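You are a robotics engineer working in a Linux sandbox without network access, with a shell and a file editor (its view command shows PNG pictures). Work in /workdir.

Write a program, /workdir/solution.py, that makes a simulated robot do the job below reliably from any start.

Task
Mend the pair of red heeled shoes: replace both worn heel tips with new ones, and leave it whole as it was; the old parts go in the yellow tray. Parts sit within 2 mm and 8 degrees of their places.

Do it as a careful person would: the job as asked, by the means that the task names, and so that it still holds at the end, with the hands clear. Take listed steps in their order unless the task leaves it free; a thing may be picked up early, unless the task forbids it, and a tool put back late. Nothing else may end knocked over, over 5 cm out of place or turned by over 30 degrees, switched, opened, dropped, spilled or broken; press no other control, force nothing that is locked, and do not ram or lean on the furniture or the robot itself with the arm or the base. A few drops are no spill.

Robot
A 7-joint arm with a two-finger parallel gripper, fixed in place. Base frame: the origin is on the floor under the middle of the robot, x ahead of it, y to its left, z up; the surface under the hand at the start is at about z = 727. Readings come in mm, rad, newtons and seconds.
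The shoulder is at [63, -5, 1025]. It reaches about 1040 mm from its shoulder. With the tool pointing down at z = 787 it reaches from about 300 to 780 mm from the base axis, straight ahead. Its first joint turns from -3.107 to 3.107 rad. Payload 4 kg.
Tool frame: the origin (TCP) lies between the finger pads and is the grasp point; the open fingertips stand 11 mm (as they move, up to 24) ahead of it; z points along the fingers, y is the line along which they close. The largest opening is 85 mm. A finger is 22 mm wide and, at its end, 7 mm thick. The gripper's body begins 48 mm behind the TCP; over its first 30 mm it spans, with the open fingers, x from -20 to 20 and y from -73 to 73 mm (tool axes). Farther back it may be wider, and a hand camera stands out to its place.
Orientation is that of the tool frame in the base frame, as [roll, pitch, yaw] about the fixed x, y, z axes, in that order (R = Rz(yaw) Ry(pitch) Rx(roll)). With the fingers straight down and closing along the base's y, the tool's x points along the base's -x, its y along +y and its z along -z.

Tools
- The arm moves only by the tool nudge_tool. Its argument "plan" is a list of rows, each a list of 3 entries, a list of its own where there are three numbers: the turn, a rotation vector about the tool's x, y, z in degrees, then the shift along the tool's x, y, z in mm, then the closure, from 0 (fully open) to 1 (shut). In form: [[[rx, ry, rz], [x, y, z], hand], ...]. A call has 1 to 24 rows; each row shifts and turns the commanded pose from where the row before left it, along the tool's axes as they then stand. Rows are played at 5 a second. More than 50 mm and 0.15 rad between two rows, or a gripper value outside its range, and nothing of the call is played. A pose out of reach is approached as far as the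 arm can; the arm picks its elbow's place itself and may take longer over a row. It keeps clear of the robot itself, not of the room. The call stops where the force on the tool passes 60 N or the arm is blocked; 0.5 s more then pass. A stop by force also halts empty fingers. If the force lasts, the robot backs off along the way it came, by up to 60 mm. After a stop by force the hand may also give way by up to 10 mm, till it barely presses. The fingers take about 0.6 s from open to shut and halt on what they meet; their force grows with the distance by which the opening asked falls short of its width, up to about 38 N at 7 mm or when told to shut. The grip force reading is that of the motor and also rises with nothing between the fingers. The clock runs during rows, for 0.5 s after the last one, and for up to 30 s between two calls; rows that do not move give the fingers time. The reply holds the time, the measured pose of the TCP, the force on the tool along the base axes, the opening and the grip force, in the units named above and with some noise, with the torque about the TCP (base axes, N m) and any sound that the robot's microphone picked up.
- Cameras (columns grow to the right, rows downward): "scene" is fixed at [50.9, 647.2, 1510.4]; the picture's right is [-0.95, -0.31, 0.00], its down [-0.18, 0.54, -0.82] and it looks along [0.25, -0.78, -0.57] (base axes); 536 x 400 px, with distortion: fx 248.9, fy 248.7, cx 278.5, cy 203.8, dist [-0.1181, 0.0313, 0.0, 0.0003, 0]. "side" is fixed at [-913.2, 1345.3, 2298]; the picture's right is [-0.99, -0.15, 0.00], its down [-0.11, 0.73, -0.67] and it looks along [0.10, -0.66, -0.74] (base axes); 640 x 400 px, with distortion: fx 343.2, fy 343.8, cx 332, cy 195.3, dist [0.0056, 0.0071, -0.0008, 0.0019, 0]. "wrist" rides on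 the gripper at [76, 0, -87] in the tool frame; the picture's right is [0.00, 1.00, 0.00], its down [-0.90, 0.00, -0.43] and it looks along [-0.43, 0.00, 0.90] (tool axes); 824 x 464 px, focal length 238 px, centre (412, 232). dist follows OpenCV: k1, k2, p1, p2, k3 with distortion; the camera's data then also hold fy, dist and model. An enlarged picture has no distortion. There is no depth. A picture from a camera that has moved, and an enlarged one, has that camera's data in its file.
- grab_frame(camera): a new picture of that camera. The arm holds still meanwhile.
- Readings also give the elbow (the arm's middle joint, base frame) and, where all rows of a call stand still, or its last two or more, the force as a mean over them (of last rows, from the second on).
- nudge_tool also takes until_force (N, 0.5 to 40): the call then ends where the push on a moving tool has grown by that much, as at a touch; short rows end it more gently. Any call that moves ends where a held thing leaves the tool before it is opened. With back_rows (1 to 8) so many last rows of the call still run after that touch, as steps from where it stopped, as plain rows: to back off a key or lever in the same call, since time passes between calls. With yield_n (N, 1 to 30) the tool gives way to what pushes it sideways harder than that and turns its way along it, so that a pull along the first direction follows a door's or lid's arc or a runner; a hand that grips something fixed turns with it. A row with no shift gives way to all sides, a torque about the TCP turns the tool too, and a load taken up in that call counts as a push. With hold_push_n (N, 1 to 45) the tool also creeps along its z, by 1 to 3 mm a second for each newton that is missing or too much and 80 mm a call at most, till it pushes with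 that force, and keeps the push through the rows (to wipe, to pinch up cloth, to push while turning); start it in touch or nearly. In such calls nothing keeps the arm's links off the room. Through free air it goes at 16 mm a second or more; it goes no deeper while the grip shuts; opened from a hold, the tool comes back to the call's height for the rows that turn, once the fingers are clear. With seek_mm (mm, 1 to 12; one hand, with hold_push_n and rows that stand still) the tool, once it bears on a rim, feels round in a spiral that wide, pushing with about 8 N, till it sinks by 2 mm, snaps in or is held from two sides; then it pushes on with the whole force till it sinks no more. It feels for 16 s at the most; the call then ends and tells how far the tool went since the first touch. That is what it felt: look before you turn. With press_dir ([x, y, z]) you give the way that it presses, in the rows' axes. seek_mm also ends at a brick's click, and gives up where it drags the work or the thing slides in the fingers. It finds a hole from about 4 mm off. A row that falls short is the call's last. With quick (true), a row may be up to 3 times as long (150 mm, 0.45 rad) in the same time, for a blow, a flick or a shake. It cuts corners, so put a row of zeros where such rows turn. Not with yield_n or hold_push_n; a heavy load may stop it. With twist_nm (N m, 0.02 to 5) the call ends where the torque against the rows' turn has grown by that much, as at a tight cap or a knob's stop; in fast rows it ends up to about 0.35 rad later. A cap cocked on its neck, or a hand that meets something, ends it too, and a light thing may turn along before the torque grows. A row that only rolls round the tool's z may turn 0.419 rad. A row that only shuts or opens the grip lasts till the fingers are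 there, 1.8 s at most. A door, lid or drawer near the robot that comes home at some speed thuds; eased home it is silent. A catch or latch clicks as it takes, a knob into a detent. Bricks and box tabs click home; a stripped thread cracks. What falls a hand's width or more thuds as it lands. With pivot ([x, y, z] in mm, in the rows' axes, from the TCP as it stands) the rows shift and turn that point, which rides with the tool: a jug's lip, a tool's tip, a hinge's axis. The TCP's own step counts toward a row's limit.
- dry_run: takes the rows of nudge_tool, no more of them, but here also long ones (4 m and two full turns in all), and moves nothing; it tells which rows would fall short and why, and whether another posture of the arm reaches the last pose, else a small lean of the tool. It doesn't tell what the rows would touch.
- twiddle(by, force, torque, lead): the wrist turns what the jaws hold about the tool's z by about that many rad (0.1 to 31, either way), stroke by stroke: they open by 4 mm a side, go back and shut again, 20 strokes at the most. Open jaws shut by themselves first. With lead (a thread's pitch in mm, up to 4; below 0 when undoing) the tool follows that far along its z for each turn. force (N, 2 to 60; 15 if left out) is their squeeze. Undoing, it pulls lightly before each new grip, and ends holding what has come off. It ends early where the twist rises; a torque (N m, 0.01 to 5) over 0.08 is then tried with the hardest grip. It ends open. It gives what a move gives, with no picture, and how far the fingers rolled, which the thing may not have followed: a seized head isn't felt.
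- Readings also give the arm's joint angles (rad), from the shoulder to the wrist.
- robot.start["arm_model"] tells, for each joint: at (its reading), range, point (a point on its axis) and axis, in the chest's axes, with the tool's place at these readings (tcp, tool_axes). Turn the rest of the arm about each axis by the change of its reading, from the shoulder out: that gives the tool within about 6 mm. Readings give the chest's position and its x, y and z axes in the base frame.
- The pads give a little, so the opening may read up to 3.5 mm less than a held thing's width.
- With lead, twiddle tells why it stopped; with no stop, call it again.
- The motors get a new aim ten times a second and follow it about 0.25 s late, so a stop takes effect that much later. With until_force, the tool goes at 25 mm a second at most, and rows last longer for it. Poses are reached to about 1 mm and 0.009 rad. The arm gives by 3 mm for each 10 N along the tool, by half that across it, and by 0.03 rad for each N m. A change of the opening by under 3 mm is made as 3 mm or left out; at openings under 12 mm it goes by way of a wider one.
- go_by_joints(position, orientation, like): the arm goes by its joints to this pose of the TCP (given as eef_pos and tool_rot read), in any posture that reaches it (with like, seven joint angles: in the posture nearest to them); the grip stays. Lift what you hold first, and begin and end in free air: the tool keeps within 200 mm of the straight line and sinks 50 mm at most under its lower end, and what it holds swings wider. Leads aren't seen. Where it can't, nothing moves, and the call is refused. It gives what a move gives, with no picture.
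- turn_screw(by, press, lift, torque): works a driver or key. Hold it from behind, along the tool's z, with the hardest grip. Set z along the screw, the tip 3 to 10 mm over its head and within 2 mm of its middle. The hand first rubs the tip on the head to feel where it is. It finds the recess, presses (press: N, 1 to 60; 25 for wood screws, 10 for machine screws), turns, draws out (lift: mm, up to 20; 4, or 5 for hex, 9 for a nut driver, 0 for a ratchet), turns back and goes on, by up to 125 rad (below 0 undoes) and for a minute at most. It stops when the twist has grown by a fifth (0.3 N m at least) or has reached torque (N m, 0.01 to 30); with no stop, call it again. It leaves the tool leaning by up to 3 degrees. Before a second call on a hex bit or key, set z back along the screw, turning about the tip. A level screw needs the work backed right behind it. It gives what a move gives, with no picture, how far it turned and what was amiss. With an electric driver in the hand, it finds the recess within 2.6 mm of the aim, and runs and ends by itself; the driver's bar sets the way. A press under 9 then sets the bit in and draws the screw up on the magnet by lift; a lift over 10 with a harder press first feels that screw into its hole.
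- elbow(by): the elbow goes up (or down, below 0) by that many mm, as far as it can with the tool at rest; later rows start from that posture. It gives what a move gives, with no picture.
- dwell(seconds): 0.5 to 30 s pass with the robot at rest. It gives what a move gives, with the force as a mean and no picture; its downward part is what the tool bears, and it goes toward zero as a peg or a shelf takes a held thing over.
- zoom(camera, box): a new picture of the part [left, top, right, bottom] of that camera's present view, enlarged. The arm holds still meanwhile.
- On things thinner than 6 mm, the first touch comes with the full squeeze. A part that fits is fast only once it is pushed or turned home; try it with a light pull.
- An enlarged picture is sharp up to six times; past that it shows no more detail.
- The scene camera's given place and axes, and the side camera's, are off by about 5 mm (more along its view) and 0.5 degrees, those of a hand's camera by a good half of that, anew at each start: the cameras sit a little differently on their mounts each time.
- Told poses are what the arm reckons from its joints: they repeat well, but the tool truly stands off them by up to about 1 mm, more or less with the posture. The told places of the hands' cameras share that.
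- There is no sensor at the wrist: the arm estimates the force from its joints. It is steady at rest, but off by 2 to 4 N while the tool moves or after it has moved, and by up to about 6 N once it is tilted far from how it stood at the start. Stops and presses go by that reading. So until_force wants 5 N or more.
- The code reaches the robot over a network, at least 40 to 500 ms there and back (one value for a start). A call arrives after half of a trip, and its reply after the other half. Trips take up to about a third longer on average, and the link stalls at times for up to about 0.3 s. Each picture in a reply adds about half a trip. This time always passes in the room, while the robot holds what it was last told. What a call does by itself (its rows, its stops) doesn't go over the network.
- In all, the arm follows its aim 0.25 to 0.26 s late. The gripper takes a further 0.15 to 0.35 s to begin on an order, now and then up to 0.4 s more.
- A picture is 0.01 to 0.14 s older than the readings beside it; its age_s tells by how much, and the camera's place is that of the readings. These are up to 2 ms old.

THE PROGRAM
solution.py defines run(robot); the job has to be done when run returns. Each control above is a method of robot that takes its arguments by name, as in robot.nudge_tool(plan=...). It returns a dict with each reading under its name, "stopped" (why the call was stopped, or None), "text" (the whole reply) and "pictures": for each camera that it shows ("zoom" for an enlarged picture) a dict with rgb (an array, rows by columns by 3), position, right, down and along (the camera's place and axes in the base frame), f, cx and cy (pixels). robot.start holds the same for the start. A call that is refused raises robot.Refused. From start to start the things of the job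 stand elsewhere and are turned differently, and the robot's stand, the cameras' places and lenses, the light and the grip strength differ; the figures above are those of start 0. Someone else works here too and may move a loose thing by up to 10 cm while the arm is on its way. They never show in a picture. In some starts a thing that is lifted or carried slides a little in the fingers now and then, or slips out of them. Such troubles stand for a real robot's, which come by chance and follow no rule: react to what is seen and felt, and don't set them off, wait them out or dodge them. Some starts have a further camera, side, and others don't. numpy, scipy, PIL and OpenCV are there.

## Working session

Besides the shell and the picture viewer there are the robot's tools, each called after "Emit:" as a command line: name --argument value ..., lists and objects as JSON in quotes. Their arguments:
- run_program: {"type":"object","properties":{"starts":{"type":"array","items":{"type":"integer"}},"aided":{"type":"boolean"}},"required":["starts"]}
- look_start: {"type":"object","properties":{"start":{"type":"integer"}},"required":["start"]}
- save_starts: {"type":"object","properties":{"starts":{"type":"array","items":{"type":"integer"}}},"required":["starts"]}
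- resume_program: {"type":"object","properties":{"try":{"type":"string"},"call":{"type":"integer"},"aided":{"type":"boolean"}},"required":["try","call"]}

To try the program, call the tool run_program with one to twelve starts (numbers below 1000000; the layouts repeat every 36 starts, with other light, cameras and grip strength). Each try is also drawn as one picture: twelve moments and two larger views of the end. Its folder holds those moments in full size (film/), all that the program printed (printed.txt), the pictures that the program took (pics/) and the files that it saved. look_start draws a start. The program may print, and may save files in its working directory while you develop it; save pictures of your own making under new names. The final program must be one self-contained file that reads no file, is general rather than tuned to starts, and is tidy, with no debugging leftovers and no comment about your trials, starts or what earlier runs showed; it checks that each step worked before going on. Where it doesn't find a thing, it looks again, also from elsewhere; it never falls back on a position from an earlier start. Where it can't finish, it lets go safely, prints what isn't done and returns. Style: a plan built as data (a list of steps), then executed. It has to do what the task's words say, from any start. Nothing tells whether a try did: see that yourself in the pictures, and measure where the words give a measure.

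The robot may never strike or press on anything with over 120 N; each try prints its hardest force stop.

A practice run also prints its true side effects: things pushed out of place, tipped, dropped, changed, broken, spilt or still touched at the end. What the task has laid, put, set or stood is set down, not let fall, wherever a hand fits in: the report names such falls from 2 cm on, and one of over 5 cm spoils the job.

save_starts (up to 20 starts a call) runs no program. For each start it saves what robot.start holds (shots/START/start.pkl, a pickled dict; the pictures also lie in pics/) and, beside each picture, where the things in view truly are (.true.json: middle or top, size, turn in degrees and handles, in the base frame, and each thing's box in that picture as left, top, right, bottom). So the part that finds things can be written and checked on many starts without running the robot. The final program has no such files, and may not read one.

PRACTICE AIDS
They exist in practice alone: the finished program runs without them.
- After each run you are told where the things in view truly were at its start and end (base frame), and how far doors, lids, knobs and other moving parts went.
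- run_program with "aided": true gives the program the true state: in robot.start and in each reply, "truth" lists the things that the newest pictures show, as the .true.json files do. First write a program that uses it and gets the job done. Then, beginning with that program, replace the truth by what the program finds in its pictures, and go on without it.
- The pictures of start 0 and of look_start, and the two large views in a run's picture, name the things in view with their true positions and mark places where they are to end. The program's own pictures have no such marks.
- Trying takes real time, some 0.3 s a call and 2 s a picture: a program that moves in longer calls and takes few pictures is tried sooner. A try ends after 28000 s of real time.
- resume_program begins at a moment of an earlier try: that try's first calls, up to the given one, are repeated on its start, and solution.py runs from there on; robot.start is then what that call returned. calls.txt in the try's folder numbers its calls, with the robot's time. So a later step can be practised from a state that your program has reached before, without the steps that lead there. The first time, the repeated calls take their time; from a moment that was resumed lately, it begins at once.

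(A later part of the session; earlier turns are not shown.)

Emit:
run_program --starts '[5,6,11,14,17,21,23,35]'

```text
start 5: the program crashed; ended at 99 s after 67 calls; force stops 0; side effects: none; picture: runs/018_start5/film.png
truly, at the start (base frame, mm): black heel tip middle [495.0, -114.0, 733.0], turned 5.0 degrees; black heel tip middle [462.0, -173.0, 733.0], turned 109.0 degrees; worn heel tip middle [422.0, -299.0, 862.0], turned -47.0 degrees; worn heel tip middle [498.0, -227.0, 862.0], turned -47.0 degrees; scrap top [330.0, -416.0, 726.0], turned -137.0 degrees; yellow tray middle [330.0, -416.0, 736.0], turned -137.0 degrees
truly, at the end (base frame, mm): black heel tip middle [495.0, -114.0, 733.0], turned 5.0 degrees; black heel tip middle [462.0, -173.0, 733.0], turned 109.0 degrees; worn heel tip middle [348.0, -434.0, 737.0], turned -47.0 degrees; worn heel tip middle [306.0, -391.0, 737.0], turned -47.0 degrees; scrap top [330.0, -416.0, 726.0], turned -137.0 degrees; blue centre cleat middle [653.0, -5.0, 741.0], turned -137.0 degrees; short orange stud middle [686.0, 27.0, 742.0], turned -137.0 degrees; yellow tray middle [330.0, -416.0, 736.0], turned -137.0 degrees; short orange stud middle [719.0, 58.0, 742.0], turned -137.0 degrees; short orange stud middle [753.0, 90.0, 742.0], turned -137.0 degrees
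Traceback (most recent call last):
  File "solution.py", line 1694, in run
    try: _run(robot)
         ~~~~^^^^^^^
  File "solution.py", line 1591, in run
    reason = attempt(job, step, arguments)
  File "solution.py", line 1578, in attempt
    return step(job, *arguments)
  File "solution.py", line 1629, in g
    try: r = f(self, *a, **k)
             ~^^^^^^^^^^^^^^^
  File "solution.py", line 1544, in fit_new_tip
    self.take_new_tip(side)
    ~~~~~~~~~~~~~~~~~^^^^^^
  File "solution.py", line 1480, in take_new_tip
    self.pick_up(self.search(NEW), seat)
    ~~~~~~~~~~~~^^^^^^^^^^^^^^^^^^^^^^^^
  File "solution.py", line 1629, in g
    try: r = f(self, *a, **k)
             ~^^^^^^^^^^^^^^^
  File "solution.py", line 1393, in pick_up
    planned, choice = tip.frame, self.planner(tip).grasp_for(tip.frame, seat)
                                 ~~~~~~~~~~~~~~~~~~~~~~~~~~~^^^^^^^^^^^^^^^^^
  File "solution.py", line 1648, in g
    t0 = _time.process_time(); r = f(self, *a, **k)
                                   ~^^^^^^^^^^^^^^^
  File "solution.py", line 1109, in grasp_for
    choice = NO_CHOICE if seat is None else self.grasp_to_seat(tip, seat)
                                            ~~~~~~~~~~~~~~~~~~^^^^^^^^^^^
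  File "solution.py", line 1096, in grasp_to_seat
    return self.best([(cost + self.strain(seat @ grasp), tip @ grasp, width, (grasp, width))
                                          ~~~~~^~~~~~~
ValueError: matmul: Input operand 0 does not have enough dimensions (has 0, gufunc core with signature (n?,k),(k,m?)->(n?,m?) requires 1)

start 6: the program crashed; ended at 114 s after 70 calls; force stops 0; side effects: none; picture: runs/018_start6/film.png
truly, at the start (base frame, mm): black heel tip middle [569.0, -138.0, 735.0], turned -128.0 degrees; black heel tip middle [627.0, 99.0, 735.0], turned -24.0 degrees; worn heel tip middle [668.0, -126.0, 865.0], turned 39.0 degrees; worn heel tip middle [602.0, -45.0, 865.0], turned 39.0 degrees; scrap top [778.0, -227.0, 729.0], turned -51.0 degrees
truly, at the end (base frame, mm): black heel tip middle [569.0, -138.0, 735.0], turned -128.0 degrees; black heel tip middle [627.0, 99.0, 735.0], turned -24.0 degrees; worn heel tip middle [809.0, -213.0, 738.0], turned 130.0 degrees; worn heel tip middle [749.0, -246.0, 738.0], turned 38.0 degrees; scrap top [778.0, -227.0, 729.0], turned -51.0 degrees; yellow tray middle [778.0, -227.0, 739.0], turned -51.0 degrees; blue centre cleat middle [392.0, 126.0, 744.0], turned -51.0 degrees; short orange stud middle [363.0, 161.0, 745.0], turned -51.0 degrees
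Traceback (most recent call last):
  File "solution.py", line 1694, in run
    try: _run(robot)
         ~~~~^^^^^^^
  File "solution.py", line 1591, in run
    reason = attempt(job, step, arguments)
  File "solution.py", line 1578, in attempt
    return step(job, *arguments)
  File "solution.py", line 1629, in g
    try: r = f(self, *a, **k)
             ~^^^^^^^^^^^^^^^
  File "solution.py", line 1544, in fit_new_tip
    self.take_new_tip(side)
    ~~~~~~~~~~~~~~~~~^^^^^^
  File "solution.py", line 1480, in take_new_tip
    self.pick_up(self.search(NEW), seat)
    ~~~~~~~~~~~~^^^^^^^^^^^^^^^^^^^^^^^^
  File "solution.py", line 1629, in g
    try: r = f(self, *a, **k)
             ~^^^^^^^^^^^^^^^
  File "solution.py", line 1393, in pick_up
    planned, choice = tip.frame, self.planner(tip).grasp_for(tip.frame, seat)
                                 ~~~~~~~~~~~~~~~~~~~~~~~~~~~^^^^^^^^^^^^^^^^^
  File "solution.py", line 1648, in g
    t0 = _time.process_time(); r = f(self, *a, **k)
                                   ~^^^^^^^^^^^^^^^
  File "solution.py", line 1109, in grasp_for
    choice = NO_CHOICE if seat is None else self.grasp_to_seat(tip, seat)
                                            ~~~~~~~~~~~~~~~~~~^^^^^^^^^^^
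  File "solution.py", line 1096, in grasp_to_seat
    return self.best([(cost + self.strain(seat @ grasp), tip @ grasp, width, (grasp, width))
                                          ~~~~~^~~~~~~
ValueError: matmul: Input operand 0 does not have enough dimensions (has 0, gufunc core with signature (n?,k),(k,m?)->(n?,m?) requires 1)

start 11: the program crashed; ended at 100 s after 71 calls; force stops 0; side effects: none; picture: runs/018_start11/film.png
truly, at the start (base frame, mm): black heel tip middle [577.0, 321.0, 745.0], turned -58.0 degrees; black heel tip middle [600.0, 108.0, 746.0], turned -155.0 degrees; worn heel tip middle [662.0, 93.0, 875.0], turned 6.0 degrees; worn heel tip middle [652.0, 196.0, 875.0], turned 6.0 degrees; scrap top [699.0, -53.0, 740.0], turned -84.0 degrees; blue centre cleat middle [570.0, 454.0, 754.0], turned -84.0 degrees; short orange stud middle [566.0, 500.0, 756.0], turned -84.0 degrees
truly, at the end (base frame, mm): black heel tip middle [577.0, 321.0, 745.0], turned -58.0 degrees; black heel tip middle [600.0, 108.0, 746.0], turned -155.0 degrees; worn heel tip middle [662.0, -51.0, 749.0], turned 5.0 degrees; worn heel tip middle [724.0, -44.0, 749.0], turned 5.0 degrees; scrap top [699.0, -53.0, 740.0], turned -84.0 degrees; blue centre cleat middle [570.0, 454.0, 754.0], turned -84.0 degrees; short orange stud middle [566.0, 500.0, 756.0], turned -84.0 degrees; short orange stud middle [561.0, 546.0, 756.0], turned -84.0 degrees; short orange stud middle [557.0, 591.0, 756.0], turned -84.0 degrees; short orange stud middle [552.0, 637.0, 756.0], turned -84.0 degrees
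Traceback (most recent call last):
  File "solution.py", line 1694, in run
    try: _run(robot)
         ~~~~^^^^^^^
  File "solution.py", line 1591, in run
    reason = attempt(job, step, arguments)
  File "solution.py", line 1578, in attempt
    return step(job, *arguments)
  File "solution.py", line 1629, in g
    try: r = f(self, *a, **k)
             ~^^^^^^^^^^^^^^^
  File "solution.py", line 1544, in fit_new_tip
    self.take_new_tip(side)
    ~~~~~~~~~~~~~~~~~^^^^^^
  File "solution.py", line 1480, in take_new_tip
    self.pick_up(self.search(NEW), seat)
    ~~~~~~~~~~~~^^^^^^^^^^^^^^^^^^^^^^^^
  File "solution.py", line 1629, in g
    try: r = f(self, *a, **k)
             ~^^^^^^^^^^^^^^^
  File "solution.py", line 1393, in pick_up
    planned, choice = tip.frame, self.planner(tip).grasp_for(tip.frame, seat)
                                 ~~~~~~~~~~~~~~~~~~~~~~~~~~~^^^^^^^^^^^^^^^^^
  File "solution.py", line 1648, in g
    t0 = _time.process_time(); r = f(self, *a, **k)
                                   ~^^^^^^^^^^^^^^^
  File "solution.py", line 1109, in grasp_for
    choice = NO_CHOICE if seat is None else self.grasp_to_seat(tip, seat)
                                            ~~~~~~~~~~~~~~~~~~^^^^^^^^^^^
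  File "solution.py", line 1096, in grasp_to_seat
    return self.best([(cost + self.strain(seat @ grasp), tip @ grasp, width, (grasp, width))
                                          ~~~~~^~~~~~~
ValueError: matmul: Input operand 0 does not have enough dimensions (has 0, gufunc core with signature (n?,k),(k,m?)->(n?,m?) requires 1)

start 14: the program crashed; ended at 107 s after 66 calls; force stops 0; side effects: none; picture: runs/018_start14/film.png
truly, at the start (base frame, mm): black heel tip middle [598.0, 368.0, 745.0], turned -75.0 degrees; black heel tip middle [546.0, 51.0, 745.0], turned 39.0 degrees; worn heel tip middle [615.0, 72.0, 874.0], turned 3.0 degrees; worn heel tip middle [609.0, 176.0, 874.0], turned 3.0 degrees; scrap top [646.0, -75.0, 738.0], turned -87.0 degrees; yellow tray middle [646.0, -75.0, 748.0], turned -87.0 degrees
truly, at the end (base frame, mm): black heel tip middle [598.0, 368.0, 745.0], turned -75.0 degrees; black heel tip middle [546.0, 51.0, 745.0], turned 39.0 degrees; worn heel tip middle [610.0, -77.0, 749.0], turned 3.0 degrees; worn heel tip middle [674.0, -74.0, 749.0], turned 3.0 degrees; scrap top [646.0, -75.0, 738.0], turned -87.0 degrees; blue centre cleat middle [539.0, 437.0, 753.0], turned -87.0 degrees; short orange stud middle [536.0, 483.0, 754.0], turned -87.0 degrees; short orange stud middle [534.0, 529.0, 754.0], turned -87.0 degrees; short orange stud middle [531.0, 575.0, 754.0], turned -87.0 degrees; short orange stud middle [528.0, 621.0, 754.0], turned -87.0 degrees
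Traceback (most recent call last):
  File "solution.py", line 1694, in run
    try: _run(robot)
         ~~~~^^^^^^^
  File "solution.py", line 1591, in run
    reason = attempt(job, step, arguments)
  File "solution.py", line 1578, in attempt
    return step(job, *arguments)
  File "solution.py", line 1629, in g
    try: r = f(self, *a, **k)
             ~^^^^^^^^^^^^^^^
  File "solution.py", line 1544, in fit_new_tip
    self.take_new_tip(side)
    ~~~~~~~~~~~~~~~~~^^^^^^
  File "solution.py", line 1480, in take_new_tip
    self.pick_up(self.search(NEW), seat)
    ~~~~~~~~~~~~^^^^^^^^^^^^^^^^^^^^^^^^
  File "solution.py", line 1629, in g
    try: r = f(self, *a, **k)
             ~^^^^^^^^^^^^^^^
  File "solution.py", line 1393, in pick_up
    planned, choice = tip.frame, self.planner(tip).grasp_for(tip.frame, seat)
                                 ~~~~~~~~~~~~~~~~~~~~~~~~~~~^^^^^^^^^^^^^^^^^
  File "solution.py", line 1648, in g
    t0 = _time.process_time(); r = f(self, *a, **k)
                                   ~^^^^^^^^^^^^^^^
  File "solution.py", line 1109, in grasp_for
    choice = NO_CHOICE if seat is None else self.grasp_to_seat(tip, seat)
                                            ~~~~~~~~~~~~~~~~~~^^^^^^^^^^^
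  File "solution.py", line 1096, in grasp_to_seat
    return self.best([(cost + self.strain(seat @ grasp), tip @ grasp, width, (grasp, width))
                                          ~~~~~^~~~~~~
ValueError: matmul: Input operand 0 does not have enough dimensions (has 0, gufunc core with signature (n?,k),(k,m?)->(n?,m?) requires 1)

start 17: the program crashed; ended at 89 s after 69 calls; force stops 0; side effects: none; picture: runs/018_start17/film.png
truly, at the start (base frame, mm): black heel tip middle [471.0, 276.0, 746.0], turned -8.0 degrees; black heel tip middle [437.0, 509.0, 747.0], turned -10.0 degrees; worn heel tip middle [616.0, 309.0, 876.0], turned 83.0 degrees; worn heel tip middle [513.0, 322.0, 876.0], turned 83.0 degrees; scrap top [765.0, 314.0, 740.0], turned -7.0 degrees; blue centre cleat middle [243.0, 298.0, 755.0], turned -7.0 degrees
truly, at the end (base frame, mm): black heel tip middle [471.0, 276.0, 746.0], turned -8.0 degrees; black heel tip middle [437.0, 509.0, 747.0], turned -10.0 degrees; worn heel tip middle [774.0, 349.0, 750.0], turned -7.0 degrees; worn heel tip middle [767.0, 286.0, 750.0], turned -1.0 degrees; scrap top [765.0, 314.0, 740.0], turned -7.0 degrees; blue centre cleat middle [243.0, 298.0, 755.0], turned -7.0 degrees; short orange stud middle [197.0, 304.0, 756.0], turned -7.0 degrees; yellow tray middle [765.0, 314.0, 750.0], turned -7.0 degrees; short orange stud middle [151.0, 309.0, 756.0], turned -7.0 degrees; short orange stud middle [106.0, 315.0, 756.0], turned -7.0 degrees
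Traceback (most recent call last):
  File "solution.py", line 1694, in run
    try: _run(robot)
         ~~~~^^^^^^^
  File "solution.py", line 1591, in run
    reason = attempt(job, step, arguments)
  File "solution.py", line 1578, in attempt
    return step(job, *arguments)
  File "solution.py", line 1629, in g
    try: r = f(self, *a, **k)
             ~^^^^^^^^^^^^^^^
  File "solution.py", line 1544, in fit_new_tip
    self.take_new_tip(side)
    ~~~~~~~~~~~~~~~~~^^^^^^
  File "solution.py", line 1480, in take_new_tip
    self.pick_up(self.search(NEW), seat)
    ~~~~~~~~~~~~^^^^^^^^^^^^^^^^^^^^^^^^
  File "solution.py", line 1629, in g
    try: r = f(self, *a, **k)
             ~^^^^^^^^^^^^^^^
  File "solution.py", line 1393, in pick_up
    planned, choice = tip.frame, self.planner(tip).grasp_for(tip.frame, seat)
                                 ~~~~~~~~~~~~~~~~~~~~~~~~~~~^^^^^^^^^^^^^^^^^
  File "solution.py", line 1648, in g
    t0 = _time.process_time(); r = f(self, *a, **k)
                                   ~^^^^^^^^^^^^^^^
  File "solution.py", line 1109, in grasp_for
    choice = NO_CHOICE if seat is None else self.grasp_to_seat(tip, seat)
                                            ~~~~~~~~~~~~~~~~~~^^^^^^^^^^^
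  File "solution.py", line 1096, in grasp_to_seat
    return self.best([(cost + self.strain(seat @ grasp), tip @ grasp, width, (grasp, width))
                                          ~~~~~^~~~~~~
ValueError: matmul: Input operand 0 does not have enough dimensions (has 0, gufunc core with signature (n?,k),(k,m?)->(n?,m?) requires 1)

start 21: the program crashed; ended at 93 s after 67 calls; force stops 0; side effects: none; picture: runs/018_start21/film.png
truly, at the start (base frame, mm): black heel tip middle [693.0, 211.0, 735.0], turned -28.0 degrees; black heel tip middle [659.0, 82.0, 734.0], turned 72.0 degrees; worn heel tip middle [627.0, -97.0, 864.0], turned -4.0 degrees; worn heel tip middle [633.0, 7.0, 864.0], turned -4.0 degrees; scrap top [639.0, -246.0, 728.0], turned -94.0 degrees
truly, at the end (base frame, mm): black heel tip middle [693.0, 211.0, 735.0], turned -28.0 degrees; black heel tip middle [659.0, 82.0, 734.0], turned 72.0 degrees; worn heel tip middle [604.0, -243.0, 739.0], turned -3.0 degrees; worn heel tip middle [665.0, -248.0, 739.0], turned -4.0 degrees; scrap top [639.0, -246.0, 728.0], turned -94.0 degrees; blue centre cleat middle [595.0, 275.0, 743.0], turned -94.0 degrees; short orange stud middle [598.0, 321.0, 744.0], turned -94.0 degrees; short orange stud middle [601.0, 367.0, 744.0], turned -94.0 degrees; short orange stud middle [603.0, 413.0, 744.0], turned -94.0 degrees; yellow tray middle [639.0, -246.0, 738.0], turned -94.0 degrees; short orange stud middle [606.0, 459.0, 744.0], turned -94.0 degrees
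Traceback (most recent call last):
  File "solution.py", line 1694, in run
    try: _run(robot)
         ~~~~^^^^^^^
  File "solution.py", line 1591, in run
    reason = attempt(job, step, arguments)
  File "solution.py", line 1578, in attempt
    return step(job, *arguments)
  File "solution.py", line 1629, in g
    try: r = f(self, *a, **k)
             ~^^^^^^^^^^^^^^^
  File "solution.py", line 1544, in fit_new_tip
    self.take_new_tip(side)
    ~~~~~~~~~~~~~~~~~^^^^^^
  File "solution.py", line 1480, in take_new_tip
    self.pick_up(self.search(NEW), seat)
    ~~~~~~~~~~~~^^^^^^^^^^^^^^^^^^^^^^^^
  File "solution.py", line 1629, in g
    try: r = f(self, *a, **k)
             ~^^^^^^^^^^^^^^^
  File "solution.py", line 1393, in pick_up
    planned, choice = tip.frame, self.planner(tip).grasp_for(tip.frame, seat)
                                 ~~~~~~~~~~~~~~~~~~~~~~~~~~~^^^^^^^^^^^^^^^^^
  File "solution.py", line 1648, in g
    t0 = _time.process_time(); r = f(self, *a, **k)
                                   ~^^^^^^^^^^^^^^^
  File "solution.py", line 1109, in grasp_for
    choice = NO_CHOICE if seat is None else self.grasp_to_seat(tip, seat)
                                            ~~~~~~~~~~~~~~~~~~^^^^^^^^^^^
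  File "solution.py", line 1096, in grasp_to_seat
    return self.best([(cost + self.strain(seat @ grasp), tip @ grasp, width, (grasp, width))
                                          ~~~~~^~~~~~~
ValueError: matmul: Input operand 0 does not have enough dimensions (has 0, gufunc core with signature (n?,k),(k,m?)->(n?,m?) requires 1)

start 23: the program crashed; ended at 107 s after 68 calls; force stops 0; side effects: none; picture: runs/018_start23/film.png
truly, at the start (base frame, mm): black heel tip middle [326.0, 380.0, 748.0], turned -3.0 degrees; black heel tip middle [239.0, 419.0, 751.0], turned 134.0 degrees; worn heel tip middle [409.0, 222.0, 879.0], turned 44.0 degrees; worn heel tip middle [337.0, 297.0, 879.0], turned 44.0 degrees; scrap top [528.0, 131.0, 743.0], turned -46.0 degrees; blue centre cleat middle [113.0, 450.0, 757.0], turned -46.0 degrees; short orange stud middle [81.0, 483.0, 759.0], turned -46.0 degrees; short orange stud middle [49.0, 516.0, 759.0], turned -46.0 degrees; short orange stud middle [17.0, 549.0, 759.0], turned -46.0 degrees; short orange stud middle [-15.0, 582.0, 759.0], turned -46.0 degrees
truly, at the end (base frame, mm): black heel tip middle [326.0, 380.0, 748.0], turned -3.0 degrees; black heel tip middle [239.0, 419.0, 751.0], turned 134.0 degrees; worn heel tip middle [545.0, 147.0, 753.0], turned 44.0 degrees; worn heel tip middle [504.0, 107.0, 753.0], turned 44.0 degrees; blue centre cleat middle [113.0, 450.0, 757.0], turned -46.0 degrees; short orange stud middle [81.0, 483.0, 759.0], turned -46.0 degrees; short orange stud middle [49.0, 516.0, 759.0], turned -46.0 degrees; yellow tray middle [528.0, 131.0, 753.0], turned -46.0 degrees; short orange stud middle [17.0, 549.0, 759.0], turned -46.0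 degrees; short orange stud middle [-15.0, 582.0, 759.0], turned -46.0 degrees
Traceback (most recent call last):
  File "solution.py", line 1694, in run
    try: _run(robot)
         ~~~~^^^^^^^
  File "solution.py", line 1591, in run
    reason = attempt(job, step, arguments)
  File "solution.py", line 1578, in attempt
    return step(job, *arguments)
  File "solution.py", line 1629, in g
    try: r = f(self, *a, **k)
             ~^^^^^^^^^^^^^^^
  File "solution.py", line 1544, in fit_new_tip
    self.take_new_tip(side)
    ~~~~~~~~~~~~~~~~~^^^^^^
  File "solution.py", line 1480, in take_new_tip
    self.pick_up(self.search(NEW), seat)
    ~~~~~~~~~~~~^^^^^^^^^^^^^^^^^^^^^^^^
  File "solution.py", line 1629, in g
    try: r = f(self, *a, **k)
             ~^^^^^^^^^^^^^^^
  File "solution.py", line 1393, in pick_up
    planned, choice = tip.frame, self.planner(tip).grasp_for(tip.frame, seat)
                                 ~~~~~~~~~~~~~~~~~~~~~~~~~~~^^^^^^^^^^^^^^^^^
  File "solution.py", line 1648, in g
    t0 = _time.process_time(); r = f(self, *a, **k)
                                   ~^^^^^^^^^^^^^^^
  File "solution.py", line 1109, in grasp_for
    choice = NO_CHOICE if seat is None else self.grasp_to_seat(tip, seat)
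                                            ~~~~~~~~~~~~~~~~~~^^^^^^^^^^^
  File "solution.py", line 1096, in grasp_to_seat
    return self.best([(cost + self.strain(seat @ grasp), tip @ grasp, width, (grasp, width))
                                          ~~~~~^~~~~~~
ValueError: matmul: Input operand 0 does not have enough dimensions (has 0, gufunc core with signature (n?,k),(k,m?)->(n?,m?) requires 1)

start 35: the program crashed; ended at 100 s after 63 calls; force stops 0; side effects: none; picture: runs/018_start35/film.png
truly, at the start (base frame, mm): black heel tip middle [579.0, 106.0, 732.0], turned -22.0 degrees; black heel tip middle [681.0, 393.0, 733.0], turned 121.0 degrees; worn heel tip middle [637.0, 118.0, 863.0], turned 4.0 degrees; worn heel tip middle [631.0, 222.0, 863.0], turned 4.0 degrees; scrap top [669.0, -28.0, 727.0], turned -86.0 degrees
truly, at the end (base frame, mm): black heel tip middle [579.0, 106.0, 732.0], turned -22.0 degrees; black heel tip middle [681.0, 393.0, 733.0], turned 121.0 degrees; worn heel tip middle [634.0, -31.0, 737.0], turned 3.0 degrees; worn heel tip middle [694.0, -5.0, 736.0], turned 101.0 degrees; scrap top [669.0, -28.0, 727.0], turned -86.0 degrees; yellow tray middle [669.0, -28.0, 737.0], turned -86.0 degrees; blue centre cleat middle [558.0, 483.0, 742.0], turned -86.0 degrees
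Trying again: a worn tip slipped out of the fingers.
Traceback (most recent call last):
  File "solution.py", line 1694, in run
    try: _run(robot)
         ~~~~^^^^^^^
  File "solution.py", line 1591, in run
    reason = attempt(job, step, arguments)
  File "solution.py", line 1578, in attempt
    return step(job, *arguments)
  File "solution.py", line 1629, in g
    try: r = f(self, *a, **k)
             ~^^^^^^^^^^^^^^^
  File "solution.py", line 1544, in fit_new_tip
    self.take_new_tip(side)
    ~~~~~~~~~~~~~~~~~^^^^^^
  File "solution.py", line 1480, in take_new_tip
    self.pick_up(self.search(NEW), seat)
    ~~~~~~~~~~~~^^^^^^^^^^^^^^^^^^^^^^^^
  File "solution.py", line 1629, in g
    try: r = f(self, *a, **k)
             ~^^^^^^^^^^^^^^^
  File "solution.py", line 1393, in pick_up
    planned, choice = tip.frame, self.planner(tip).grasp_for(tip.frame, seat)
                                 ~~~~~~~~~~~~~~~~~~~~~~~~~~~^^^^^^^^^^^^^^^^^
  File "solution.py", line 1648, in g
    t0 = _time.process_time(); r = f(self, *a, **k)
                                   ~^^^^^^^^^^^^^^^
  File "solution.py", line 1109, in grasp_for
    choice = NO_CHOICE if seat is None else self.grasp_to_seat(tip, seat)
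                                            ~~~~~~~~~~~~~~~~~~^^^^^^^^^^^
  File "solution.py", line 1096, in grasp_to_seat
    return self.best([(cost + self.strain(seat @ grasp), tip @ grasp, width, (grasp, width))
                                          ~~~~~^~~~~~~
ValueError: matmul: Input operand 0 does not have enough dimensions (has 0, gufunc core with signature (n?,k),(k,m?)->(n?,m?) requires 1)
```

```bash
cd /workdir && cat build.sh && wc -l src/* && cat src/a_head.py src/g_job.py
```

```text
#!/bin/bash
cd /workdir
if [ "$1" = final ]; then cat src/[a-z]_*.py > solution.py; else cat src/[a-z]_*.py dev/trace.py > solution.py; fi
python -c "import ast;ast.parse(open('solution.py').read())" && python -m pyflakes solution.py 2>/dev/null; wc -l solution.py
  108 src/a_head.py
  324 src/b_vision.py
  160 src/c_find.py
  180 src/d_space.py
  234 src/e_robot.py
  150 src/f_plan.py
  440 src/g_job.py
 1596 total
"""Replace the worn heel tips of a pair of shoes.

Lengths are in mm, angles in rad. A pose is a 4 x 4 matrix. The tip's own frame
lies in the middle of its tread, x toward the straight edge, z away from the pins.
The bench frame lies on the bench top midway between the heels, x toward the toes.
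"""
import functools
import itertools
from dataclasses import dataclass

import cv2
import numpy as np
from scipy import ndimage, sparse
from scipy.spatial.transform import Rotation

X, Y, Z = np.eye(3)

# Heel tip: a D-shaped plate with two pins below it and five ribs on its tread.
RADIUS = 17.0
THICK = 9.0
BEVEL = 0.7
PIN_X, PIN_RADIUS, PIN_END = 8.0, 2.2, 20.3
RIB_X, RIB_WIDTH, RIB_HALF = (-7.25, -2.25, 2.75, 7.75, 12.75), 1.95, 12.1
HOLE_RADIUS = 2.9
SQUASH = 0.045  # share by which the rubber gives in a full grip

# Shoe stand.
BENCH_HEIGHT = 730.0  # rough; the true height is measured
HEEL_GAP = 104.0
TREAD_HEIGHT = 149.8

LEFT, RIGHT = 1, -1
WORN, NEW, BARE = "worn", "new", "bare"


class Mishap(Exception):
    """Something went amiss that another attempt may put right."""


class Trouble(Exception):
    """A step cannot be done."""


@dataclass(eq=False)
class Tip:
    """A tip that lies about."""
    kind: str
    frame: np.ndarray


@dataclass
class Hold:
    """A tip in the fingers; grasp is the tool's pose in the tip's frame."""
    kind: str
    grasp: np.ndarray
    width: float


# ---------------------------------------------------------------- geometry

def unit(v):
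    return v / np.maximum(np.linalg.norm(v, axis=-1, keepdims=True), 1e-9)


def wrap(angle):
    return (angle + np.pi) % (2 * np.pi) - np.pi


def rot(vector):
    return Rotation.from_rotvec(vector).as_matrix()


def rotvec(matrix):
    return Rotation.from_matrix(matrix).as_rotvec()


def pose(place=(0, 0, 0), axes=np.eye(3)):
    result = np.eye(4)
    result[:3, :3], result[:3, 3] = axes, place
    return result


def inverse(frame):
    return pose(-frame[:3, :3].T @ frame[:3, 3], frame[:3, :3].T)


def apply(frame, points):
    return np.asarray(points, float) @ frame[:3, :3].T + frame[:3, 3]


def shifted(frame, by):
    return pose(frame[:3, 3] + by, frame[:3, :3])


def heading(frame):
    return np.arctan2(frame[1, 0], frame[0, 0])


def apart(a, b):
    """Distance and angle between two poses."""
    return np.linalg.norm(a[:3, 3] - b[:3, 3]), np.linalg.norm(rotvec(a[:3, :3].T @ b[:3, :3]))


def finger_reach(width):
    """How far the fingertips stand ahead of the TCP at this opening."""
    return np.sqrt(57.5 ** 2 - (width / 2 - 5.7) ** 2) - 33.0


# ---------------------------------------------------------------- the job

MODELS = {WORN: worn_tip_edges, NEW: new_tip_edges}
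LOOKOUTS = [(70, 200), (-65, 0), (140, 170), (70, -200), (-40, 220), (-40, -220), (140, -170), (60, 0), (60, -360),
            (-40, 450), (140, 290)]
FREE_OPENING = 56.0


class Job:
    """The steps of the repair, and what is known so far about the things on the bench."""

    def __init__(self, robot):
        self.arm = Arm(robot)
        self.eye = Eye(robot, self.arm)
        self.sketches = {kind: Sketches(model) for kind, model in MODELS.items()}
        self.bench = self.tray = self.held = self.lost_at = self.pale = None
        self.seats, self.heels, self.clicked, self.loose = {}, {}, set(), []

    # -------- moving about

    def room(self, without=None, with_tips=True):
        others = [(tip.frame, TIP) for tip in self.loose if with_tips and tip is not without]
        others += [(self.seats[side], TIP) for side, state in self.heels.items() if state != BARE and side != without]
        return Room(self.bench, others + ([] if self.tray is None else [(self.tray, TRAY)]))

    def planner(self, without=None):
        return Planner(self.arm, self.room(without))

    def check_grip(self):
        if self.held and self.arm.width < 5:
            kind, self.held, self.lost_at = self.held.kind, None, self.arm.tool[:3, 3]
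            raise Mishap(f"a {kind} tip slipped out of the fingers")

    def check(self, arrived):
        """Raise a mishap if the held tip is gone or the arm did not get there."""
        self.check_grip()
        if not arrived:
            raise Mishap(f"the arm did not get through ({self.arm.stopped or 'out of reach'})")

    def rise(self):
        if self.arm.tool[2, 3] < self.bench[2, 3] + TRAVEL_HEIGHT - 10:
            self.check(self.arm.through(self.planner().way_up(self.arm.tool)[1:]))

    def off_the_wall(self, tool):
        """The pose, drawn back to where the hand has room to turn."""
        excess = apply(inverse(self.bench), tool[:3, 3])[0] - 60
        return self.arm.nearest(shifted(tool, -max(excess, 0) * self.bench[:3, 0]))

    def travel(self, goal):
        """Go over everything to a pose at travel height."""
        self.rise()
        if self.arm.elbow_sag() > 80:
            self.arm.move_elbow(self.arm.elbow_sag() - 15)
        if self.arm.elbow_sag() > 80 or self.arm.wrist_is_flipped():
            self.stretch()
        if abs(self.arm.turn_to(goal)) > 0.3:
            for stop in (self.off_the_wall(self.arm.tool), self.off_the_wall(goal)):
                if apart(stop, self.arm.tool)[0] > 5 or apart(stop, self.arm.tool)[1] > 0.3:
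                    self.check(self.arm.swing(stop))
        if apart(goal, self.arm.tool)[0] > 3 or apart(goal, self.arm.tool)[1] > 0.025:
            self.check(self.arm.swing(goal))

    def stretch(self):
        """High up and away from the bench, bring the arm back into its usual posture."""
        bearing = self.arm.posture(self.bench @ pose(axes=DOWN))[0]
        place = self.arm.shoulder * (1, 1, 0) + 380 * rot(bearing * Z) @ X + (self.bench[2, 3] + 340) * Z
        self.check(self.arm.line(pose(place, self.arm.aim[:3, :3])))
        self.arm.regain_posture(pose(place, hand_axes(bearing)))
        self.check(not self.arm.stopped)

    def approach(self, tool):
        """Go to the last stop before this pose."""
        way = self.planner().way_up(tool)[:2:-1]
        self.travel(way[0])
        self.check(self.arm.through(way[1:]))

    def look_from(self, x, y):
        """Bring the camera over this point of the bench, or as near as the arm gets."""
        place = apply(self.bench, (min(x, 150) - 76, y, TRAVEL_HEIGHT))
        self.travel(self.arm.nearest(pose(place, hand_axes(heading(self.bench)))))

    # -------- looking

    def find_shoes(self):
        """Look round for the two heels, then measure them from close by."""
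        self.arm.open_to(FREE_OPENING)
        for bearing in (0.15, 0.8, -0.6, 1.4, -1.2):
            out = rot(bearing * Z) @ X
            place = self.arm.shoulder * (1, 1, 0) + 330 * out + (BENCH_HEIGHT + 370) * Z
            self.check(self.arm.swing(pose(place, hand_axes(bearing, 0.4 * np.cross(out, Z)))))
            self.eye.calibrate()
            for guess in bench_guesses(self.eye.whole(), 3):
                seats = {side: seat_of(guess, side) for side in (LEFT, RIGHT)}
                view = self.eye.close_up([seat[:3, 3] for seat in seats.values()], 32)
                seats = {side: find_upright(view, plate_edges, seat, 8, 0.16) for side, seat in seats.items()}
                if min(agreement(view, plate_edges, seat) for seat in seats.values()) > 0.5:
                    if self.measure_shoes(bench_under(seats)):
                        return
                    break
        raise Trouble("the shoes are not in sight")

    def measure_shoes(self, bench):
        views = {LEFT: [], RIGHT: []}
        seats = {side: seat_of(bench, side) for side in views}
        for y, height in ((0, 280), (60, TRAVEL_HEIGHT), (-60, TRAVEL_HEIGHT)):
            self.check(self.arm.swing(self.arm.nearest(pose(apply(bench, (-50, y, height)), hand_axes(heading(bench))))))
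            for side, seat in seats.items():
                views[side].append(self.eye.close_up(seat[:3, 3], 30))
                seats[side] = find_upright(views[side][-1], plate_edges, seat, 4, 0.08)
                if agreement(views[side][-1], plate_edges, seats[side]) < 0.62:
                    return False
        self.seats = {side: fit(views[side], plate_edges, seat, UPRIGHT, (1.5, 1, 0.7)) for side, seat in seats.items()}
        self.bench = bench_under(self.seats)
        self.seats = {side: seat_of(self.bench, side) for side in views}
        self.pale = min(face_tone(views[side][-1], seat) for side, seat in self.seats.items())
        self.heels = {side: self.read_heel(side, views[side][-1])[0] for side in views}
        return True

    def read_heel(self, side, view=None):
        """What is on a heel, and the pose of the tip that is there or belongs there."""
        seat = self.seats[side]
        view = view or self.eye.close_up(seat[:3, 3], 32)
        bare = find_upright(view, bare_heel_edges, seat, 3, 0, 1.5)
        if agreement(view, bare_heel_edges, bare, (MARK,)) > 0.55:
            return BARE, bare
        _, tip = scan(view, new_tip_edges, shifted(seat, 5 * Z), lattice((X, Y, Z), (1, 1, 6), 1.0))
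        tip = fit([view], new_tip_edges, tip, (2, 2, 4, 0.03, 0.03, 0.1), (1.5, 1, 0.7, 0.5))
        if agreement(view, new_tip_edges, tip, (MARK,)) > 0.6:
            return NEW, tip
        return WORN, seat

    def inspect_heel(self, side):
        self.look_from(35, side * HEEL_GAP / 2)
        self.heels[side], tip = self.read_heel(side)
        return tip

    def locate_tray(self):
        """Find the tray, look at it from straight above, and return that picture."""
        last = (20, -200) if self.tray is None else apply(inverse(self.bench), self.tray[:3, 3])[:2]
        for spot in [last] + sorted(LOOKOUTS, key=lambda other: np.linalg.norm(np.subtract(other, last))):
            for _ in range(3):
                self.look_from(*spot)
                view = self.eye.whole()
                found = find_tray(view, Room(self.bench))
                if found is None:
                    break
                spot, before = apply(inverse(self.bench), found[0][:3, 3])[:2], spot
                if found[1] > 0.7 and np.linalg.norm(spot - before) < 30:
                    self.tray = found[0]
                    return view
        raise Trouble("the yellow tray is not in sight")

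    def is_scrapped(self, tip):
        return tip.kind == WORN and is_over(self.tray, tip.frame[:3, 3])

    def examine(self, kind, point, least=0.66):
        """Take a close picture of this point; returns the tip of this kind that lies there, or None."""
        view = self.eye.close_up(point, 42)
        frame = find_tip(view, self.room(with_tips=False), self.sketches[kind], point)
        lowest = apply(frame, TIP_HULL)[:, 2].min() - self.bench[2, 3]
        if agreement(view, MODELS[kind], frame) < least or not -8 < lowest < 32:
            return None
        if (face_tone(view, frame) > self.pale - 0.45) != (kind == WORN):
            return None
        self.loose = [tip for tip in self.loose if apart(tip.frame, frame)[0] > 16] + [Tip(kind, frame)]
        return self.loose[-1]

    def tips_in_view(self, view, kind, least, wanted):
        """Examine the likely spots of one picture in turn, and yield the tips that are found."""
        seen = []
        for score, point in tip_spots(view, Room(self.bench), kind):
            if score > least and wanted(point) and all(np.linalg.norm(point - other) > 22 for other in seen):
                tip = self.examine(kind, point)
                if tip:
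                    seen.append(tip.frame[:3, 3])
                    yield tip

    def search(self, kind):
        """Go over the bench for a tip of this kind that is still to be dealt with, first quickly, then with care."""
        known = [tip.frame[:3, 3] for tip in reversed(self.loose) if tip.kind == kind and not self.is_scrapped(tip)]
        hints = [self.planner().lookout(pose(point)) for point in [self.lost_at] + known if point is not None]
        self.loose = [tip for tip in self.loose if tip.kind != kind or self.is_scrapped(tip)]
        for least, sure in ((0.28, 0.8), (0.14, 0.72)):
            for spot in hints + LOOKOUTS:
                self.look_from(*spot)
                middle = apply(self.bench, (*spot, 0))
                for tip in self.tips_in_view(self.eye.whole(), kind, least, lambda p: np.linalg.norm(p - middle) < 260):
                    if not self.is_scrapped(tip):
                        tip = self.look_closely(tip, sure)
                        if tip:
                            return tip
        raise Trouble(f"no loose {kind} tip is in sight")

    def look_closely(self, tip, sure):
        """Measure a loose tip, and any next to it, from where nothing hides it."""
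        place = apply(tip.frame, Sketches.MIDDLE)
        self.look_from(*self.planner().lookout(tip.frame))
        self.loose.remove(tip)
        for score, point in tip_spots(self.eye.whole(), Room(self.bench), NEW):
            if score > 0.28 and 25 < np.linalg.norm(point - place) < 110:
                self.examine(NEW, point)
        return self.examine(tip.kind, place, sure)

    def measure_held(self):
        """Look how the tip sits in the fingers now."""
        view = self.eye.close_up(apply(self.arm.tool @ inverse(self.held.grasp), Sketches.MIDDLE), 30)
        tool = self.eye.tool_of(view)
        frame, quality = find_held(view, MODELS[self.held.kind], tool, tool @ inverse(self.held.grasp))
        if quality < 0.5:
            return False
        self.held.grasp, self.held.width = inverse(frame) @ tool, self.arm.width
        return True

    def count_in_tray(self, most):
        view = self.locate_tray()
        self.loose = [tip for tip in self.loose if tip.kind != WORN]
        return len(list(itertools.islice(self.tips_in_view(view, WORN, 0.15, lambda p: is_over(self.tray, p)), most)))

    # -------- handling

    def close_on(self, kind, frame, tool):
        """Move in from the last stop and grip."""
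        opening = self.arm.width
        self.check(self.arm.through(self.planner().way_up(tool)[3:1:-1]))
        self.arm.line(tool, 5, until_force=9)
        if apart(self.arm.tool, tool)[0] > 2.5:
            raise Mishap("the fingers met something on the way in")
        self.arm.grip()
        if self.arm.width < 5:
            self.arm.open_to(opening)
            raise Mishap("the fingers closed on nothing")
        self.held = Hold(kind, inverse(frame) @ self.arm.tool, self.arm.width)

    def pick_up(self, tip, seat=None):
        """Grip and lift a loose tip, with a last look at it from just above."""
        for _ in range(3):
            planned, choice = tip.frame, self.planner(tip).grasp_for(tip.frame, seat)
            if choice.tool is None:
                raise Trouble(f"the fingers have no room round the {tip.kind} tip")
            gap, turn = apart(self.arm.tool, choice.tool)
            if gap > 45 or turn > 0.15:
                self.rise()
                self.arm.set_opening(choice.opening)
                self.approach(choice.tool)
            self.loose.remove(tip)
            self.lost_at = planned[:3, 3]
            tip = self.examine(tip.kind, apply(planned, Sketches.MIDDLE), 0.72)
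            if tip is None:
                raise Mishap("the tip is no longer where it lay")
            tool = tip.frame @ inverse(planned) @ choice.tool
            gap, turn = apart(tip.frame, planned)
            if gap < 4 and turn < 0.15 and self.room(tip).clearance([tool], choice.opening) > -0.7:
                break
        else:
            raise Mishap("the tip's pose stays uncertain")
        self.arm.open_to(choice.opening)
        self.close_on(tip.kind, tip.frame, tool)
        self.loose.remove(tip)
        self.lost_at = None
        self.check(self.arm.through(self.planner().way_up(self.arm.tool)[1:4], 8))
        self.measure_held()

    def set_down(self, choice):
        """From the last stop, lower the held tip onto its place, let go and leave."""
        self.check(self.arm.through(self.planner().way_up(choice.tool)[3:1:-1]))
        self.arm.line(shifted(choice.tool, -Z), 5, until_force=8)
        self.check_grip()
        if apart(self.arm.tool, choice.tool)[0] > 7:
            raise Mishap("the tip met something on the way down")
        self.loose.append(Tip(self.held.kind, self.arm.tool @ inverse(self.held.grasp)))
        self.held = None
        self.arm.open_to(choice.opening)
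        self.rise()

    def lay_aside(self, seat=None):
        """Lay the held tip on an open part of the bench, as near to tread up as can be."""
        self.rise()
        self.measure_held()
        choice = self.planner().place_on_bench(self.held.grasp, self.held.width, self.tray, seat)
        if choice.tool is None:
            raise Trouble("there is no room to lay the tip down")
        self.approach(choice.tool)
        self.set_down(choice)

    def pull_off(self, side):
        """Grip the worn tip on a heel and pull it straight up."""
        seat = self.seats[side]
        choice = self.planner(side).grasp_to_pull(seat)
        if choice.tool is None:
            raise Trouble("the heel is out of reach")
        self.arm.set_opening(choice.opening)
        self.approach(choice.tool)
        self.close_on(WORN, seat, choice.tool)
        pulled = self.arm.tug()
        if not pulled and self.arm.width > 5:
            self.arm.move_elbow(-120)  # with the elbow out, the shoulder has more force to spare
            pulled = self.arm.tug()
        if not pulled or self.arm.width < 5:
            self.held, self.lost_at = None, seat[:3, 3]
            self.arm.open_to(FREE_OPENING)
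            self.inspect_heel(side)
            raise Mishap("the worn tip did not come off in the fingers")
        self.heels[side] = BARE

    def put_in_tray(self):
        self.locate_tray()
        self.measure_held()
        taken = [tip.frame for tip in self.loose if is_over(self.tray, tip.frame[:3, 3])]
        choice = self.planner().place_in_tray(self.tray, self.held.grasp, self.held.width, taken)
        if choice.tool is None:
            raise Trouble("the tray is out of reach")
        self.approach(choice.tool)
        if not tray_is_there(self.eye.whole(), self.tray):
            raise Mishap("the tray has been moved")
        self.set_down(choice)

    def take_new_tip(self, seat):
        """Get a new tip into the fingers so that it can go on this seat."""
        for _ in range(6):
            if self.held and self.held.kind == NEW and self.planner().can_seat(seat, self.held.grasp, self.held.width):
                return
            if self.held:
                self.lay_aside(seat)
            self.pick_up(self.search(NEW), seat)
        raise Mishap("the new tip does not sit right in the fingers")

    def insert(self, side):
        """Put the held tip's pins into the heel's holes, push it home and let go."""
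        over = self.seats[side] @ self.held.grasp
        back = unit(over[:3, 0] * (1, 1, 0))
        self.travel(self.planner().way_up(shifted(over, -35 * back))[-1])
        state, seat = self.read_heel(side)
        if state != BARE:
            self.heels[side] = state
            raise Mishap("the heel is not bare")
        if not self.measure_held() or not self.planner().can_seat(seat, self.held.grasp, self.held.width):
            self.lay_aside(seat)
            raise Mishap("the new tip has shifted in the fingers")
        home = seat @ self.held.grasp
        self.check(self.arm.through([shifted(home, 40 * Z), shifted(home, 15 * Z)], 10))
        self.arm.seek(-Z, 40, 4)
        self.check_grip()
        self.note_click(side)
        if side not in self.clicked and self.arm.tool[2, 3] - home[2, 3] > 9.5:
            self.arm.line(shifted(self.arm.tool, 15 * Z), 5)
            raise Mishap("the pins missed the holes")
        self.held, self.heels[side] = None, NEW
        self.arm.open_to(self.arm.width + 12)
        self.rise()

    def note_click(self, side):
        if any("snap" in sound or "click" in sound for sound in self.arm.sounds):
            self.clicked.add(side)

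    def press_home(self, side):
        """Press on the tread with shut fingers."""
        choice = self.planner(side).pose_to_press(self.seats[side])
        if choice.tool is None:
            raise Trouble("the heel is out of reach")
        self.arm.grip()
        self.approach(choice.tool)
        self.arm.line(shifted(choice.tool, -2 * Z), 4, until_force=7)
        self.arm.press(50)
        self.note_click(side)
        self.rise()

    # -------- steps

    def remove_worn_tip(self, side):
        if self.heels[side] == WORN and not self.held:
            self.pull_off(side)
        self.scrap_worn_tips()

    def scrap_worn_tips(self):
        """See to it that every worn tip that is off its heel lies in the tray."""
        due = sum(state != WORN for state in self.heels.values())
        if self.held and self.held.kind == NEW:
            self.lay_aside()
        while self.held or self.count_in_tray(due) < due:
            if not self.held:
                self.pick_up(self.search(WORN))
            self.put_in_tray()

    def fit_new_tip(self, side):
        if self.heels[side] == WORN:
            raise Trouble("the worn tip is still on the heel")
        if self.heels[side] == BARE:
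            self.take_new_tip(side)
            self.insert(side)
        if self.heels[side] == NEW and side not in self.clicked:
            self.press_home(side)
        tip = self.inspect_heel(side)
        if self.heels[side] != NEW or apart(tip, self.seats[side])[0] > 2.5:
            self.clicked.discard(side)
            self.lost_at = tip[:3, 3]
            raise Mishap("the new tip does not sit on the heel")

    def clear_hands(self):
        if self.held:
            self.lay_aside()
        if self.bench is not None:
            self.arm.set_opening(FREE_OPENING)
            self.travel(self.arm.nearest(pose(apply(self.bench, (-70, 0, 280)), hand_axes(heading(self.bench)))))


PLAN = [
    ("find the shoes", Job.find_shoes, ()),
    ("move the left worn tip to the tray", Job.remove_worn_tip, (LEFT,)),
    ("move the right worn tip to the tray", Job.remove_worn_tip, (RIGHT,)),
    ("fit a new tip on the left heel", Job.fit_new_tip, (LEFT,)),
    ("fit a new tip on the right heel", Job.fit_new_tip, (RIGHT,)),
    ("see that the worn tips are still in the tray", Job.scrap_worn_tips, ()),
    ("take the hand clear", Job.clear_hands, ()),
]
ATTEMPTS = 8


def attempt(job, step, arguments):
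    """Do a step, trying again after mishaps; returns why it is not done, or None."""
    for _ in range(ATTEMPTS):
        try:
            return step(job, *arguments)
        except (Mishap, job.arm.robot.Refused) as mishap:
            reason = str(mishap)
            print(f"Trying again: {reason}.")
        except Trouble as trouble:
            return str(trouble)
    return reason


def run(robot):
    job = Job(robot)
    undone = []
    for name, step, arguments in PLAN:
        reason = attempt(job, step, arguments)
        if reason:
            undone.append(f"Not done: {name} ({reason}).")
        if job.bench is None:
            break
    print("\n".join(undone) or "Both heels have new tips, and the worn ones are in the yellow tray.")
```

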